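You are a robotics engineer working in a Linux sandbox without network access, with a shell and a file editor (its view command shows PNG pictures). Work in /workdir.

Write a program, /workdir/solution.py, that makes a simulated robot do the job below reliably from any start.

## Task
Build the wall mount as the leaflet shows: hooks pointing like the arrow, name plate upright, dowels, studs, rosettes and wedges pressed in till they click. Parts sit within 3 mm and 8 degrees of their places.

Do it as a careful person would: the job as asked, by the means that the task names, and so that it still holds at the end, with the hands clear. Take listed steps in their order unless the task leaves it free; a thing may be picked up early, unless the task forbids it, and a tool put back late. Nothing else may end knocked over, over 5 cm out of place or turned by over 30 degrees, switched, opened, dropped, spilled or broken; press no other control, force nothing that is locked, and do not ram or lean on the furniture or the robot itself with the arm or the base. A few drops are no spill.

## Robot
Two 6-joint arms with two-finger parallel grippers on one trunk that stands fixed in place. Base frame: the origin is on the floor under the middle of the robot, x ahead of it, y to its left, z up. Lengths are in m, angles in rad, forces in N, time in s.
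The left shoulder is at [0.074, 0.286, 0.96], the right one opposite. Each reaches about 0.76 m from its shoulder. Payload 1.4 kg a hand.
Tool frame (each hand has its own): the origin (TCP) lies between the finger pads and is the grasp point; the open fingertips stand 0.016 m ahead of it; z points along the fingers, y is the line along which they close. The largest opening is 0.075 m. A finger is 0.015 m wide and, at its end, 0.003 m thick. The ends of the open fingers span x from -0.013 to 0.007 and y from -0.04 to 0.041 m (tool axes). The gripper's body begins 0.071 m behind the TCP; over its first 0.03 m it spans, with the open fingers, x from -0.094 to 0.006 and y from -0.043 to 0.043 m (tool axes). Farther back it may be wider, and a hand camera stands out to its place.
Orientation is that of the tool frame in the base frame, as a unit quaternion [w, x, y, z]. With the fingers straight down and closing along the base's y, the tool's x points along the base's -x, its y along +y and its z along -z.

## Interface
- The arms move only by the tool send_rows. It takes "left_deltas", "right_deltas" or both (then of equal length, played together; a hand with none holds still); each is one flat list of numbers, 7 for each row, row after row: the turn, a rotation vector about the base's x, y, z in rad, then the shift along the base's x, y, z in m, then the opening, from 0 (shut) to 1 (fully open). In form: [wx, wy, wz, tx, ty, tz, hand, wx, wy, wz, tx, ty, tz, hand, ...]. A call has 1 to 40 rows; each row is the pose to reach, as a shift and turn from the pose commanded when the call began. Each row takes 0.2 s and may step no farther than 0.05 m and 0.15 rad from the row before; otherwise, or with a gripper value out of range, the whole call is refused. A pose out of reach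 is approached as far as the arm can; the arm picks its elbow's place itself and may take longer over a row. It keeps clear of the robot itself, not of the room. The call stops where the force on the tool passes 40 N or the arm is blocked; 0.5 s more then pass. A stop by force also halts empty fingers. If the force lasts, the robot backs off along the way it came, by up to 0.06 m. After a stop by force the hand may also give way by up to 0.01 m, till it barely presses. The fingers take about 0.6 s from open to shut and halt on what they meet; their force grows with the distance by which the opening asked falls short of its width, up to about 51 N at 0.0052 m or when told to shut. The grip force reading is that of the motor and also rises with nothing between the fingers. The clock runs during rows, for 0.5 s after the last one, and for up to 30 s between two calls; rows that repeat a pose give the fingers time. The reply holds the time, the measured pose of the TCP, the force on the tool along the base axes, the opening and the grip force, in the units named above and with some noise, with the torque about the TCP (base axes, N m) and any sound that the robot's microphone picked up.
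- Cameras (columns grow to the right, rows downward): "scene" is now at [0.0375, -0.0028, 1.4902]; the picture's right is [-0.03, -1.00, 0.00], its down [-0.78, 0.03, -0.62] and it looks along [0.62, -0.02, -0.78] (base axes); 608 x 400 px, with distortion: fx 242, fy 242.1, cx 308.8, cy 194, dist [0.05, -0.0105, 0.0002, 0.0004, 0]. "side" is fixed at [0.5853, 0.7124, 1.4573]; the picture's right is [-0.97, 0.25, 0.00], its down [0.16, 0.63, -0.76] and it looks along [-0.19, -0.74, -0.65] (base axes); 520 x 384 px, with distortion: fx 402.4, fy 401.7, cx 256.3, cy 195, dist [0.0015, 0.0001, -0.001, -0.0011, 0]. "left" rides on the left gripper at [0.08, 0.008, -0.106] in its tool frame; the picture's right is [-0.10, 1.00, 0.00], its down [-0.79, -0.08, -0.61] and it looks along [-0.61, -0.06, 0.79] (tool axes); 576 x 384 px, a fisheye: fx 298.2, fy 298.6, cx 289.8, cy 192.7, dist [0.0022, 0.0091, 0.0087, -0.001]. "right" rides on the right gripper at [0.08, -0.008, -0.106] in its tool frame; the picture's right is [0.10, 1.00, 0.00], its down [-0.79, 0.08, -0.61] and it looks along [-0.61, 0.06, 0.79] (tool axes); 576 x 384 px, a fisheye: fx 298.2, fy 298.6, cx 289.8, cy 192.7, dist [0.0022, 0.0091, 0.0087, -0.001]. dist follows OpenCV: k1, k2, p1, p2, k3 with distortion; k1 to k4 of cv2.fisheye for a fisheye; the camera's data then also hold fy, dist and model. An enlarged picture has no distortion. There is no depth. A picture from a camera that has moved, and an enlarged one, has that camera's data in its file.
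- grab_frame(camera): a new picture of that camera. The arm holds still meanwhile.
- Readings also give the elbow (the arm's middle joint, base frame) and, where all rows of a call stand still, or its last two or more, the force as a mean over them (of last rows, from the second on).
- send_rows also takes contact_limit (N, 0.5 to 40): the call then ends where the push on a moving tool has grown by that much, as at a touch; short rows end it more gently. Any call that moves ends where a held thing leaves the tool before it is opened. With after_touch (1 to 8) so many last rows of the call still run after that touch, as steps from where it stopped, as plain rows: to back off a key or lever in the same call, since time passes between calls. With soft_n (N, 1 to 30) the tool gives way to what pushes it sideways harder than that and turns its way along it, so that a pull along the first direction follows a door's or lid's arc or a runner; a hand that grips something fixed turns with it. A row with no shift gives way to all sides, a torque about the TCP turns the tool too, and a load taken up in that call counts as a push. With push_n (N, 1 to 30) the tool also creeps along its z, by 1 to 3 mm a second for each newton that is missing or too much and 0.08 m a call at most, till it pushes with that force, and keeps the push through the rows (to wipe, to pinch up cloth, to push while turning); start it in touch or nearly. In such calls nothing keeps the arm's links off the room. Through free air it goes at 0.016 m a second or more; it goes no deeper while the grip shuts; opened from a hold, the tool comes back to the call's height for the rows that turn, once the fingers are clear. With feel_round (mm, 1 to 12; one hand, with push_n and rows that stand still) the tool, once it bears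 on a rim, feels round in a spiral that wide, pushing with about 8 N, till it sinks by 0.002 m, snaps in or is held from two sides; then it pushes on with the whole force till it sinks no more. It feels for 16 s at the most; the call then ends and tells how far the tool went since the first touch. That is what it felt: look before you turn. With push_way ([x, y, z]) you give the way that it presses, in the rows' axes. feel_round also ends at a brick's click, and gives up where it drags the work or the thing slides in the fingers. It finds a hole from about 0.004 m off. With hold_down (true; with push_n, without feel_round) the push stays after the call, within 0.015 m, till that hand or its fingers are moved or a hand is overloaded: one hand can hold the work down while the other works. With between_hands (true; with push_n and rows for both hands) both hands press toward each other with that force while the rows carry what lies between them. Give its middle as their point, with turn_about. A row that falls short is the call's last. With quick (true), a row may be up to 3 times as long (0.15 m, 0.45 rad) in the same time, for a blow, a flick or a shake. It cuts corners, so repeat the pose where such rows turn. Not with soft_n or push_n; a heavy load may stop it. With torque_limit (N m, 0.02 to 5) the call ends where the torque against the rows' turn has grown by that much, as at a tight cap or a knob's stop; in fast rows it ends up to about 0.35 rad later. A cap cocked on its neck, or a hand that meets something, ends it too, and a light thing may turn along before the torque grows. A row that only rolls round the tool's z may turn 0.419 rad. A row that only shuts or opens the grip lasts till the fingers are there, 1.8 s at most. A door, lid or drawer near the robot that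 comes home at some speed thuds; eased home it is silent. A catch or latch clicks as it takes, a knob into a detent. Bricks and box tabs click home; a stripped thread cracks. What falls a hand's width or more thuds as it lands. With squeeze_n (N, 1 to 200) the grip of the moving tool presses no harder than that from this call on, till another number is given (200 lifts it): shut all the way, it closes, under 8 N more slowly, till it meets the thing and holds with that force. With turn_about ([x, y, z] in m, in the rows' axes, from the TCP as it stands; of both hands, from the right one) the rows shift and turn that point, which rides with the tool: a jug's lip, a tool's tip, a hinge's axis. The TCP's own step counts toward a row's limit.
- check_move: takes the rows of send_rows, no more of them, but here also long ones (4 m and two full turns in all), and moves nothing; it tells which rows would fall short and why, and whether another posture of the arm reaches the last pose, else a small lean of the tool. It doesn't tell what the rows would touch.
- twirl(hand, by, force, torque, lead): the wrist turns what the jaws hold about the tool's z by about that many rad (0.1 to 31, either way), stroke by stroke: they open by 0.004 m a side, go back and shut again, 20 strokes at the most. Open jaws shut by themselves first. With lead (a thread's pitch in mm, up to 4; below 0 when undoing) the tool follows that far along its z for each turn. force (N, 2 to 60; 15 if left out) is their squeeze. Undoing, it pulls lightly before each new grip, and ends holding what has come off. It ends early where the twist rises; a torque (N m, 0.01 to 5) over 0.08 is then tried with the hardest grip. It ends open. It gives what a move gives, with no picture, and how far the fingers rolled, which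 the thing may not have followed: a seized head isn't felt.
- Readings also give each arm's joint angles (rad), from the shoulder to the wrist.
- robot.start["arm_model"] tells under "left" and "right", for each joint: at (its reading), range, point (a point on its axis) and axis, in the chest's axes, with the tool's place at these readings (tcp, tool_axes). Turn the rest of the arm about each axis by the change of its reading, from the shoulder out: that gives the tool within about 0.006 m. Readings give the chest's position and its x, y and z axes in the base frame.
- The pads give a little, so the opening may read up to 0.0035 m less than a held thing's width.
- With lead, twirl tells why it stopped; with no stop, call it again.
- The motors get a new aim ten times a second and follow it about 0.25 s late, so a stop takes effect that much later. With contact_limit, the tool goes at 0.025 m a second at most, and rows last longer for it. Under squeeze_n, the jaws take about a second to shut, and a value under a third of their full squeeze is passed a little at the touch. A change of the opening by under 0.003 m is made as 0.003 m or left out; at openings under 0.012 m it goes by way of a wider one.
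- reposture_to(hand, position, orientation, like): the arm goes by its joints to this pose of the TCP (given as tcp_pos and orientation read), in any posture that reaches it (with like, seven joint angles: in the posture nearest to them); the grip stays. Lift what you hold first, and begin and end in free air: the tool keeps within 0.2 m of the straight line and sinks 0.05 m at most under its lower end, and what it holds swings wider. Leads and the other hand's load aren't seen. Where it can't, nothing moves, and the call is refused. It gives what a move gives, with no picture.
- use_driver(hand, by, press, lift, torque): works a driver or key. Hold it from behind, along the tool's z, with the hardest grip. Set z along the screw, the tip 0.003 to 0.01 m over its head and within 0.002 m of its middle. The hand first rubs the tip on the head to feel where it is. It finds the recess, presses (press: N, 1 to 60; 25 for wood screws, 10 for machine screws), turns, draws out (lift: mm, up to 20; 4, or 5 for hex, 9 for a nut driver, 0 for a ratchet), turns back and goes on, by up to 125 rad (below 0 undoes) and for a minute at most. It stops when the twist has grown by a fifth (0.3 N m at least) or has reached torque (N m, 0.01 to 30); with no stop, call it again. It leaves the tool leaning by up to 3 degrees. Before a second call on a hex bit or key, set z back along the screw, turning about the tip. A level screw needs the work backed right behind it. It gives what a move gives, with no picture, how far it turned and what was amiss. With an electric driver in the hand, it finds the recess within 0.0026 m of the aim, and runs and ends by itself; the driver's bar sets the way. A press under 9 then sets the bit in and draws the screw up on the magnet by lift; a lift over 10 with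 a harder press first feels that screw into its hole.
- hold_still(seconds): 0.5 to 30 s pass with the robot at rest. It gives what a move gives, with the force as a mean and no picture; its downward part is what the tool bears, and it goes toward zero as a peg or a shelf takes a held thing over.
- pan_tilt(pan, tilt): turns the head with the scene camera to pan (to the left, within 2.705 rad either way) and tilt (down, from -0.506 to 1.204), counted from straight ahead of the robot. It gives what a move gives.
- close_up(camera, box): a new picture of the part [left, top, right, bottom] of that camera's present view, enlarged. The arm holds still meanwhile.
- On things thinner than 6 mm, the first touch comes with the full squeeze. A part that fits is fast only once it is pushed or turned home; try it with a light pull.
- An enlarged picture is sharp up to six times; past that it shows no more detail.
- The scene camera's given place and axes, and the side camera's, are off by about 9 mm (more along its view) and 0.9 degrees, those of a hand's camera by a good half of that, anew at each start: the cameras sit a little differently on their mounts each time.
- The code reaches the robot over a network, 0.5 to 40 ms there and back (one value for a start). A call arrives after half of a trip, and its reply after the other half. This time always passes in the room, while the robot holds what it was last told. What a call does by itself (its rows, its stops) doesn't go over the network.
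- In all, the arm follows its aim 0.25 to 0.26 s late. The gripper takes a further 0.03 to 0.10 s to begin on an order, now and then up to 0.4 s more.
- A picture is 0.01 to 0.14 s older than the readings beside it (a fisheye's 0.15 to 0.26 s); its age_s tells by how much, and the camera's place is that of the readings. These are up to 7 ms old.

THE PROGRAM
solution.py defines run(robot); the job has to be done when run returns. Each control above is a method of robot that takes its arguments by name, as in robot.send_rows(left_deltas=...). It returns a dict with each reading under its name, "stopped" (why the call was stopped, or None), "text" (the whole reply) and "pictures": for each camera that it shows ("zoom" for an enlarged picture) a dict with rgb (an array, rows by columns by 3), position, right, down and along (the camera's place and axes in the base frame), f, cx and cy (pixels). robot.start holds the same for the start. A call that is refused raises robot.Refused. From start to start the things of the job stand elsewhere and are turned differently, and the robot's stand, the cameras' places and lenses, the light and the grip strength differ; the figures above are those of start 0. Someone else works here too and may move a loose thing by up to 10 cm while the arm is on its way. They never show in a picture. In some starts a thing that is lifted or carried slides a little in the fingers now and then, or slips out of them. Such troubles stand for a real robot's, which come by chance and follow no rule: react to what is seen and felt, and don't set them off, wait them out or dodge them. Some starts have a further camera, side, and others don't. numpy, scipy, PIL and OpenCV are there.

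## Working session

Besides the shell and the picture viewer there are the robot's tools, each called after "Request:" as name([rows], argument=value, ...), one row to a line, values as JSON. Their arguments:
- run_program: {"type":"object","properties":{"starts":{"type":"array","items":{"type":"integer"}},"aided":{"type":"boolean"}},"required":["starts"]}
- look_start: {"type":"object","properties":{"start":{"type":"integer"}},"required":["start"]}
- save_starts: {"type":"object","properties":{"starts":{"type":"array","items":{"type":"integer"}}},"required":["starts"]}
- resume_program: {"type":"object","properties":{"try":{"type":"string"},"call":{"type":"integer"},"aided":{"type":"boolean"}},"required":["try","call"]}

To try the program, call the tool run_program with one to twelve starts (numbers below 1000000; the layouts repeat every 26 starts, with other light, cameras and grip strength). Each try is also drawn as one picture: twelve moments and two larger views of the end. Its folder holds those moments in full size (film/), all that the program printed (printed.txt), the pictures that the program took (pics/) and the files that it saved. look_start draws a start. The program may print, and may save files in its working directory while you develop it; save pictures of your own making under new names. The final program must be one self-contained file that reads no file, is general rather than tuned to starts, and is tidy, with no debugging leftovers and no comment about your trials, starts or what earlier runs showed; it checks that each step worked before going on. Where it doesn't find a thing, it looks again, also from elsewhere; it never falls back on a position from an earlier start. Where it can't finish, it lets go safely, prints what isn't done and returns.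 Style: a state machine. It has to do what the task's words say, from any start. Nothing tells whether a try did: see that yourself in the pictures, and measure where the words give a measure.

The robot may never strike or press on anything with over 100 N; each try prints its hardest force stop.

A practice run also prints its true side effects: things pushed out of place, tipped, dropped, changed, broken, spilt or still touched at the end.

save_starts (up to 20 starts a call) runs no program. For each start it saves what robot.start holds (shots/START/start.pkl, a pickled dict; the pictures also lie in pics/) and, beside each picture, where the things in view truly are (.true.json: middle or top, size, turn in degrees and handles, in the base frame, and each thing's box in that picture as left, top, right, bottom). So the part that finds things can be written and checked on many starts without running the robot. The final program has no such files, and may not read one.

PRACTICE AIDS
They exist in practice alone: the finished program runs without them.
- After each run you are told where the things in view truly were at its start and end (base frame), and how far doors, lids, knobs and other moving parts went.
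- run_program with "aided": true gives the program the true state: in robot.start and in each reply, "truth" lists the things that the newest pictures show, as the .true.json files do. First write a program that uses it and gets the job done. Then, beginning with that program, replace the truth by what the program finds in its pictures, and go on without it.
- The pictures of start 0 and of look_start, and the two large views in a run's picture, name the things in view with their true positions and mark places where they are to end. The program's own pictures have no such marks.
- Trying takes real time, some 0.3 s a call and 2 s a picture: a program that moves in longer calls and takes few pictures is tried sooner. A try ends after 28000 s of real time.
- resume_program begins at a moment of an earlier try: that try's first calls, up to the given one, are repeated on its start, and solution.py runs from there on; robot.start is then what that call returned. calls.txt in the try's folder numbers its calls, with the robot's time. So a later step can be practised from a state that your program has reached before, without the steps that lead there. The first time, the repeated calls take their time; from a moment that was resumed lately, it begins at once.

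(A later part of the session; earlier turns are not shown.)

View /workdir/v/a.png

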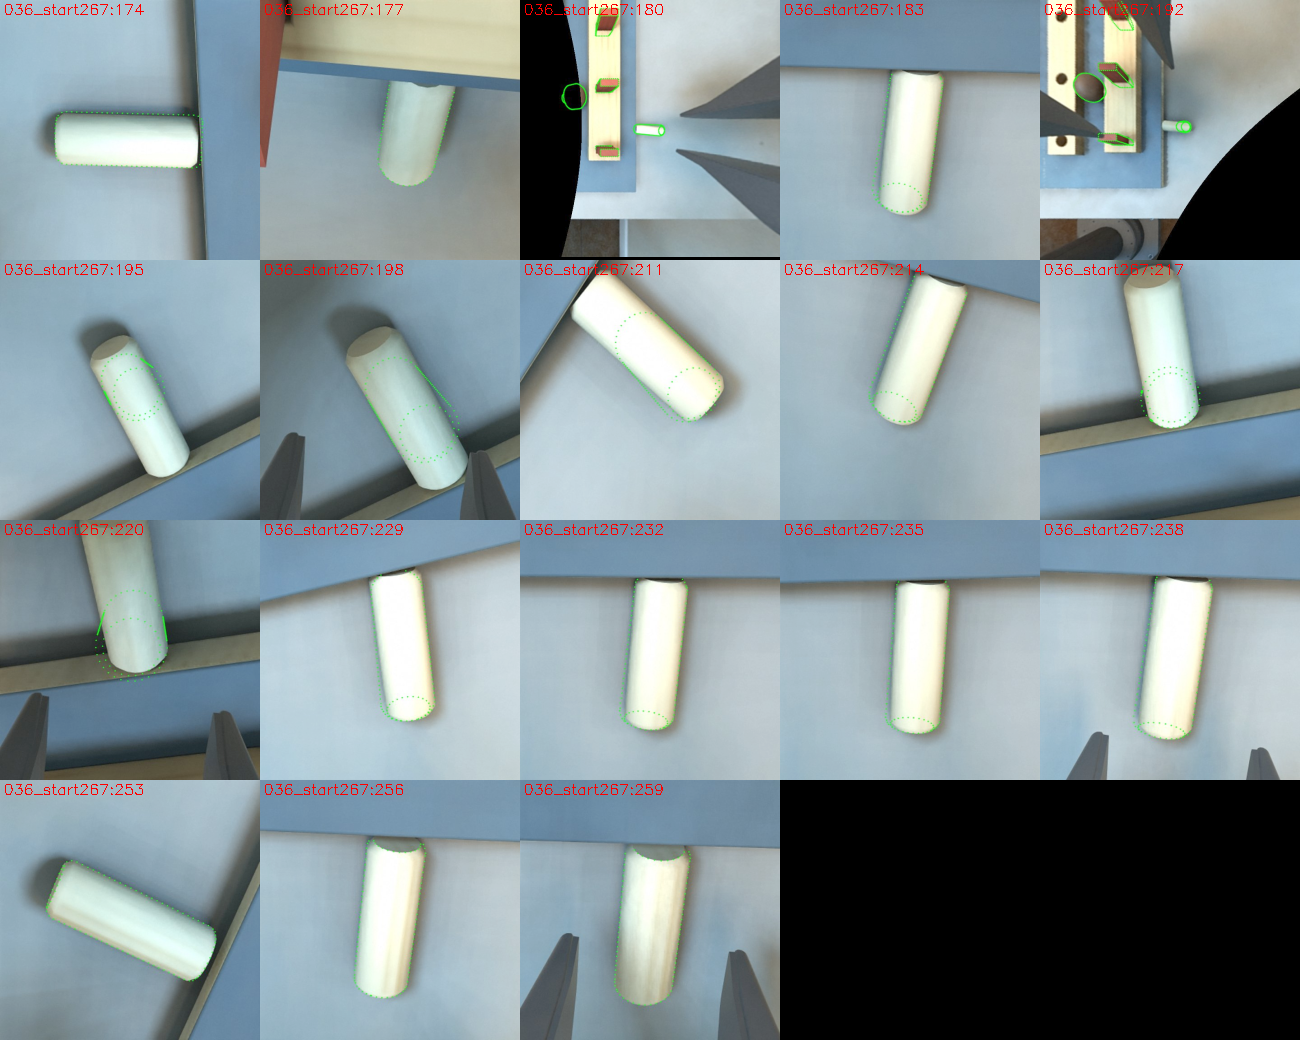

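```bash
cd /workdir && ls && ls src && wc -l src/*.py && diff -r src exp/src_036 && echo same
```

```text
build.py
crop.py
ed.py
exp
inject.off
kin.py
lg
lib.py
limit.off
mont.py
noinspect.off
ortho.py
pics
py
runs
shots
solution.py
src
start0
tr
truth.py
v
00_head.py
05_dev.py
10_poses.py
20_shapes.py
30_views.py
40_tray.py
42_parts.py
43_relief.py
45_gripper.py
46_grips.py
50_arms.py
55_finding.py
58_planning.py
60_rig.py
62_holding.py
65_bench.py
70_job.py
    19 src/00_head.py
    99 src/05_dev.py
    65 src/10_poses.py
   191 src/20_shapes.py
   224 src/30_views.py
   101 src/40_tray.py
   123 src/42_parts.py
    61 src/43_relief.py
   100 src/45_gripper.py
   170 src/46_grips.py
   227 src/50_arms.py
   346 src/55_finding.py
   304 src/58_planning.py
   241 src/60_rig.py
   202 src/62_holding.py
   120 src/65_bench.py
   592 src/70_job.py
  3185 total
same
```

```bash
cd /workdir && cat src/62_holding.py
```

```text
# ---------------------------------------------------------------- parts seen from near

# The reaches of a fit to a close-up, from round to round.
FINE = (2 * MM, 1 * MM, 0.5 * MM, 0.35 * MM)
# The support of its edges with which a part is surely there, and with which it may be where it is expected.
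SURE, FAIR = 0.53, 0.35
FIRM_GROUND = BARE_TRAY.grown(-2)


def likely_moves_of(part):
    """How far a part that stands by itself is likely to be from where it was seen."""
    if part.place:
        return likely_moves(1 * MM, 2 * MM, 2 * DEG, 2 * DEG)
    level = any(abs(part.pose[2, :3] @ rest.pose[2, :3]) > 0.995 for rest in part.kind.rests[:2])
    spins = is_round(part.kind) and abs(part.pose[2, 2]) > 0.97
    return likely_moves(2 * MM, (0.3 if level else 1.5) * MM, (1 if level else 4) * DEG, 1e-4 if spins else 5 * DEG)


def rival_poses(part, open_places):
    """Other poses in which a part may be that doesn't show well where it was seen, each with a toll on its support."""
    def part_way_in(place):
        return [(0.03, shifted(place.pose, EZ * up)) for up in np.arange(0, place.travel + MM, 3 * MM)]

    T, place = part.pose, part.place
    if place and place.clicks:
        return part_way_in(place)
    near, far = drum(0, 0, 4 * MM, [0])[::4], drum(0, 0, 9 * MM, [0])[::2]
    rivals = [(0.05, shifted(T, by)) for by in (*near, *far)]
    rivals += [(0.05, nudged(T, np.r_[0, 0, 0, 0, 0, turn * DEG], part.middle)) for turn in (-7, 7)]
    if place:
        return [(-0.1, place.pose)] + rivals * (part.kind is not HOOK)
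    rivals += [rival for place in open_places if place.kind is part.kind and apart(place.pose, T)[0] < 0.04
               for rival in part_way_in(place)]
    rivals += [(0.05, seat) for seat in part.kind.seats if apart(seat, T)[0] < 0.04]
    return rivals + [(0.15 if part.seen_closely else 0.06, shifted(U, by))
                     for U in turned_over(part.kind, T) for by in (0, *near)]


def every_way(part, eye, relief):
    """The poses of a part in each of its rests and leans, turned all round, standing where the eye sees its middle."""
    poses = [flat_pose(0, 0, 0, yaw) @ rest.pose for rest in (*part.kind.rests, *part.kind.leans)
             for yaw in np.arange(0, max(rest.period, 0.1) - 0.01, np.pi / 6)]
    poses = [shifted(T, part.middle - apply(T, part.kind.shape.middle)) for T in poses]
    return [nearest_footing(part.kind, T, eye, relief) for T in poses]


def with_peg(view, guess, others):
    """A rosette's rim looks alike from both sides. If a guess has the dome toward the camera where the view shows
    the peg, the guess for that; else the guess itself."""
    T, moves = guess.pose, likely_moves(2 * MM, 2 * MM, 6 * DEG, 6 * DEG)
    centre, axis = apply(T, EZ * 0.016), T[:3, 2]
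    sight = unit(view.eye - centre)
    for other in (-axis, axis - 2 * (axis @ sight) * sight) if axis @ sight > 0.3 else ():
        turn = unit(np.cross(axis, other + T[:3, 0] * 1e-3)) * np.arccos(np.clip(axis @ other, -1, 1))
        U, weights = fit_pose([view], ROSETTE.shape, nudged(T, np.r_[0, 0, 0, turn], centre), moves, others,
                              (3 * MM, *FINE[:3]))
        if weights.mean() > 0.55 and fit_pose([view], PEG, U, moves * 0.01, others, FINE[2:3])[1].mean() > 0.58:
            return Guess(weights.mean(), U)
    return guess


def red_share(view, line):
    """The share of a contour within which the view is red."""
    inside = sample(view.blurred(1.5), view.project((line.points - line.out * MM)[line.contour]))
    return (inside[:, 0] > 1.8 * inside[:, 1]).sum() / max(len(inside), 1)


def over_seat(kind, T):
    """How far an upright part is over a seat into which it would fall."""
    offsets = [(T - seat)[:3, 3] for seat in kind.seats if T[2, 2] > 0.97]
    return max((z for x, y, z in offsets if np.hypot(x, y) < 4 * MM), default=0)


def fit_at_rest(part, close, others, earlier, open_places=()):
    """The edges' support and the pose of a part that stands by itself, by a close-up and by earlier views."""
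    kind, moves = part.kind, likely_moves_of(part)
    relief = BARE_TRAY.plus(others[2:])
    highest = relief.grown(2)
    least = 0.4 * len(kind.shape.seen_from(apply(inverse(part.pose), close.eye)))

    def fit(views, T, freedom, reaches, toll=0.0):
        T, weights = fit_pose(views, kind.shape, T, freedom, others, reaches)
        skin = apply(T, kind.shape.skin)
        afloat = max(highest.clearance(skin), over_seat(kind, T))
        amiss = max(-FIRM_GROUND.clearance(skin) - 1.5 * MM, min(afloat - 2.5 * MM, 2.5 * MM), 0)
        return Guess(weights.sum() / (max(len(weights), least) + 3) - toll - 60 * amiss, T)

    def finish(T, toll):
        T = fit([*earlier, close], T, moves, FINE[1:3]).pose
        if kind.colour == "red":
            toll += 0.6 * max(0.7 - red_share(close, outline(close, kind.shape, T, others)), 0)
        if kind is DOWEL and not part.place:
            toll += TrayEdges(close).doubt(outline(close, kind.shape, T, others))
        return fit([close], T, moves * 0.1, FINE[2:3], toll)

    def roam(poses, freedom, toll):
        """The best that comes of these poses when the likeliest are changed at random, by less and less."""
        random = np.random.default_rng(0)
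        guesses = [fit([close], T, freedom, (4 * MM, *FINE[1:3])) for T in poses]
        for scale in (1, 1, 0.6, 0.6, 0.3):
            guesses = best_first(guesses)[:4]
            guesses += [fit([close], nudged(T, random.normal(0, scale, 6) @ freedom, apply(T, kind.shape.middle)),
                            freedom, (scale * 2 * MM, FINE[2])) for _, T in guesses for _ in range(6)]
        return finish(best_first(guesses)[0].pose, toll)

    best = finish(fit([close], part.pose, moves, (5 * MM, 2 * MM)).pose, 0)
    if best.score < 0.7 or not part.seen_closely:
        rough = [(fit([close], T, moves, (3 * MM, 1.5 * MM), toll), toll) for toll, T in rival_poses(part, open_places)]
        rough.sort(key=lambda entry: -entry[0].score)
        best = best_first([best] + [finish(guess.pose, toll) for guess, toll in rough[:4]])[0]
        enough = FAIR if part.place and not part.place.clicks else SURE
        if best.score < enough:
            best = best_first([best, roam([best.pose, part.pose], moves, 0.04)])[0]
        if best.score < enough:
            starts = [best.pose, *(guess.pose for guess, _ in rough[:8])]
            starts += [] if part.place else every_way(part, close.eye, relief.grown(-1))
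            found = roam(starts, likely_moves(2 * MM, 2 * MM, 7 * DEG, 7 * DEG), 0.06)
            best = found if found.score > SURE else best
    if kind is ROSETTE and not part.place:
        best = with_peg(close, best, others)
    if kind is PLATE and abs(best.pose[2, 2]) > 0.7 and not earlier:
        T, clear = read_label(close, best.pose)
        log("label", clear, apart(T, best.pose)[1])  # dev
        best = Guess(best.score, T) if clear > 0.08 else best
    return best


def pinched(held, grip):
    """Where a part that lies between open fingers at held comes to lie when they shut on it in about that grip."""
    pad = pose(EZ * 0.01)
    return nudged(inverse(grip), difference(held @ grip @ pad, pad) * (1, 0, 1, 0, 1, 0), pad[:3, 3])


def keeps_still(view, earlier, shape, T, fingers):
    """Whether the grain of a held part shows just where it did in an earlier picture of the hand's camera."""
    scale = view.scale_at(T[:3, 3]) * MM
    inside = cv2.erode(painted(view, *fingers, painted(view, shape, T), 0), None, iterations=int(scale) + 1) > 0
    pixels = np.stack(np.meshgrid(*map(np.arange, view.size)), -1)
    grains = []
    before = sample(earlier.light, (pixels - view.middle) / view.focal * earlier.focal + earlier.middle)
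    for light in (view.light, before):
        smooth = cv2.GaussianBlur(np.log(light.sum(2) + 0.02), (0, 0), max(scale * 0.7, 1), sigmaY=max(scale / 4, 0.8))
        bends = cv2.Sobel(smooth, cv2.CV_32F, 0, 2)
        grains.append(bends / np.sqrt(cv2.GaussianBlur(bends * bends, (0, 0), scale * 2) + 1e-12) * inside)
    here, *aside = ((grains[0] * np.roll(grains[1], int(by * scale), 0)).sum() / (inside.sum() + 200)
                    for by in (0, *np.outer((0.6, 1, 1.5, 2, 2.5, 3), (1, -1)).ravel()))
    return here > max(max(aside) + 0.04, 0.14)


def fit_in_fingers(view, shape, T, tool, others, still, pressing, margin):
    """The edges' support and the pose of a held part that was last at T. If it seems to have slid along the pads or
    turned between them, that has to fit better by the margin and by a toll; one that keeps still has not slid."""
    x, y, z = tool[:3, :3].T
    across, none = unit(np.cross(y, apply(T, shape.middle) - view.eye)), np.zeros(3)
    moves = np.array([(*across * 1.2 * MM, *none), (*np.cross(y, across) * 0.35 * MM, *none), (*y * 0.7 * MM, *none),
                      (*none, *y * 0.8 * DEG), (*none, *x * 2 * DEG), (*none, *z * 1 * DEG)])

    def telling(line):
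        """How much each point tells of a move between the pads."""
        return 1 - 0.6 * (line.out @ y) ** 2

    def fit(start, freedom, reaches):
        U, _ = fit_pose([view], shape, start, freedom, others, reaches, 0.05 * MM + shape.rounding * 0.3)
        line = outline(view, shape, U, others)
        if len(line.points) < 8:
            return Guess(0.0, start)
        match = EdgeMatch(view, line, max(2.0, 0.8 * MM * view.scale_at(U[:3, 3])))
        weights = match.nearest(np.zeros(len(line.points)), 0.4)[1]
        return Guess(0.3 + telling(line) @ (weights - 0.3) / max(telling(line).sum(), total), U)

    def likeliest(changes, freedom, reaches):
        """The tolls and the guesses that come of the best few of these tolls, shifts and turns."""
        rough = [(toll, fit(nudged(T, np.r_[shift, y * angle * DEG], apply(tool, EZ * 0.01)), freedom, reaches))
                 for toll, shift, angle in changes]
        rough.sort(key=lambda entry: entry[0] - entry[1].score)
        return [(toll, fit(guess.pose, freedom, FINE[2:])) for toll, guess in rough[:4]]

    total = telling(outline(view, shape, T, others)).sum()
    near = fit(T, moves, FINE)
    if near.score > (0.42 if still else 0.7):
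        return near
    slides = (0,) if still else (0, 2, 4, 6, 8, 11) + (-2, -4, -6) * pressing
    down = unit(y * y[2] - EZ) * MM
    found = [(0, near)] + likeliest([(margin + 0.012 * abs(slide) + (0.15 if angle else 0.03), down * slide, angle)
                                     for slide in slides for angle in (0, 4, -4, 9, -9, 15, -15)
                                     if slide * angle == 0 or near.score < 0.4], moves, FINE[:2])
    if not pressing and max(guess.score for _, guess in found) < 0.45:
        found += likeliest([(margin + 0.15, way * 4 * MM, angle)
                            for way in (none, x, -x, z, -z) for angle in range(-40, 41, 8)],
                           likely_moves(2 * MM, 2 * MM, 0.05, 0.05), (4 * MM, *FINE[:2]))
    log("  slid?", slides[1:2], short(difference(near.pose, T)), near.score, *[(short(difference(g.pose, T)), round(float(g.score - t), 2)) for t, g in found[1::4]])  # dev
    return max(found, key=lambda entry: entry[1].score - entry[0])[1]


def fits_mouth(kind, miss, slack):
    """Whether a part that is off by this shift and turn will go into its place."""
    x, y, _, roll, pitch, yaw = np.abs(miss) / slack
    if is_round(kind):
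        return np.hypot(x, y) < 0.72 * MM and max(roll, pitch) < 1.5 * DEG
    along, across, length = {HOOK: (1.5, 0.4, 12), BATTEN: (0.9, 1.0, 79), PLATE: (0.7, 0.7, 31),
                             WEDGE: (0.7, 1.0, 0)}[kind]
    return x < along * MM and y + length * MM * yaw < across * MM and max(roll, pitch) < 1.5 * DEG
```

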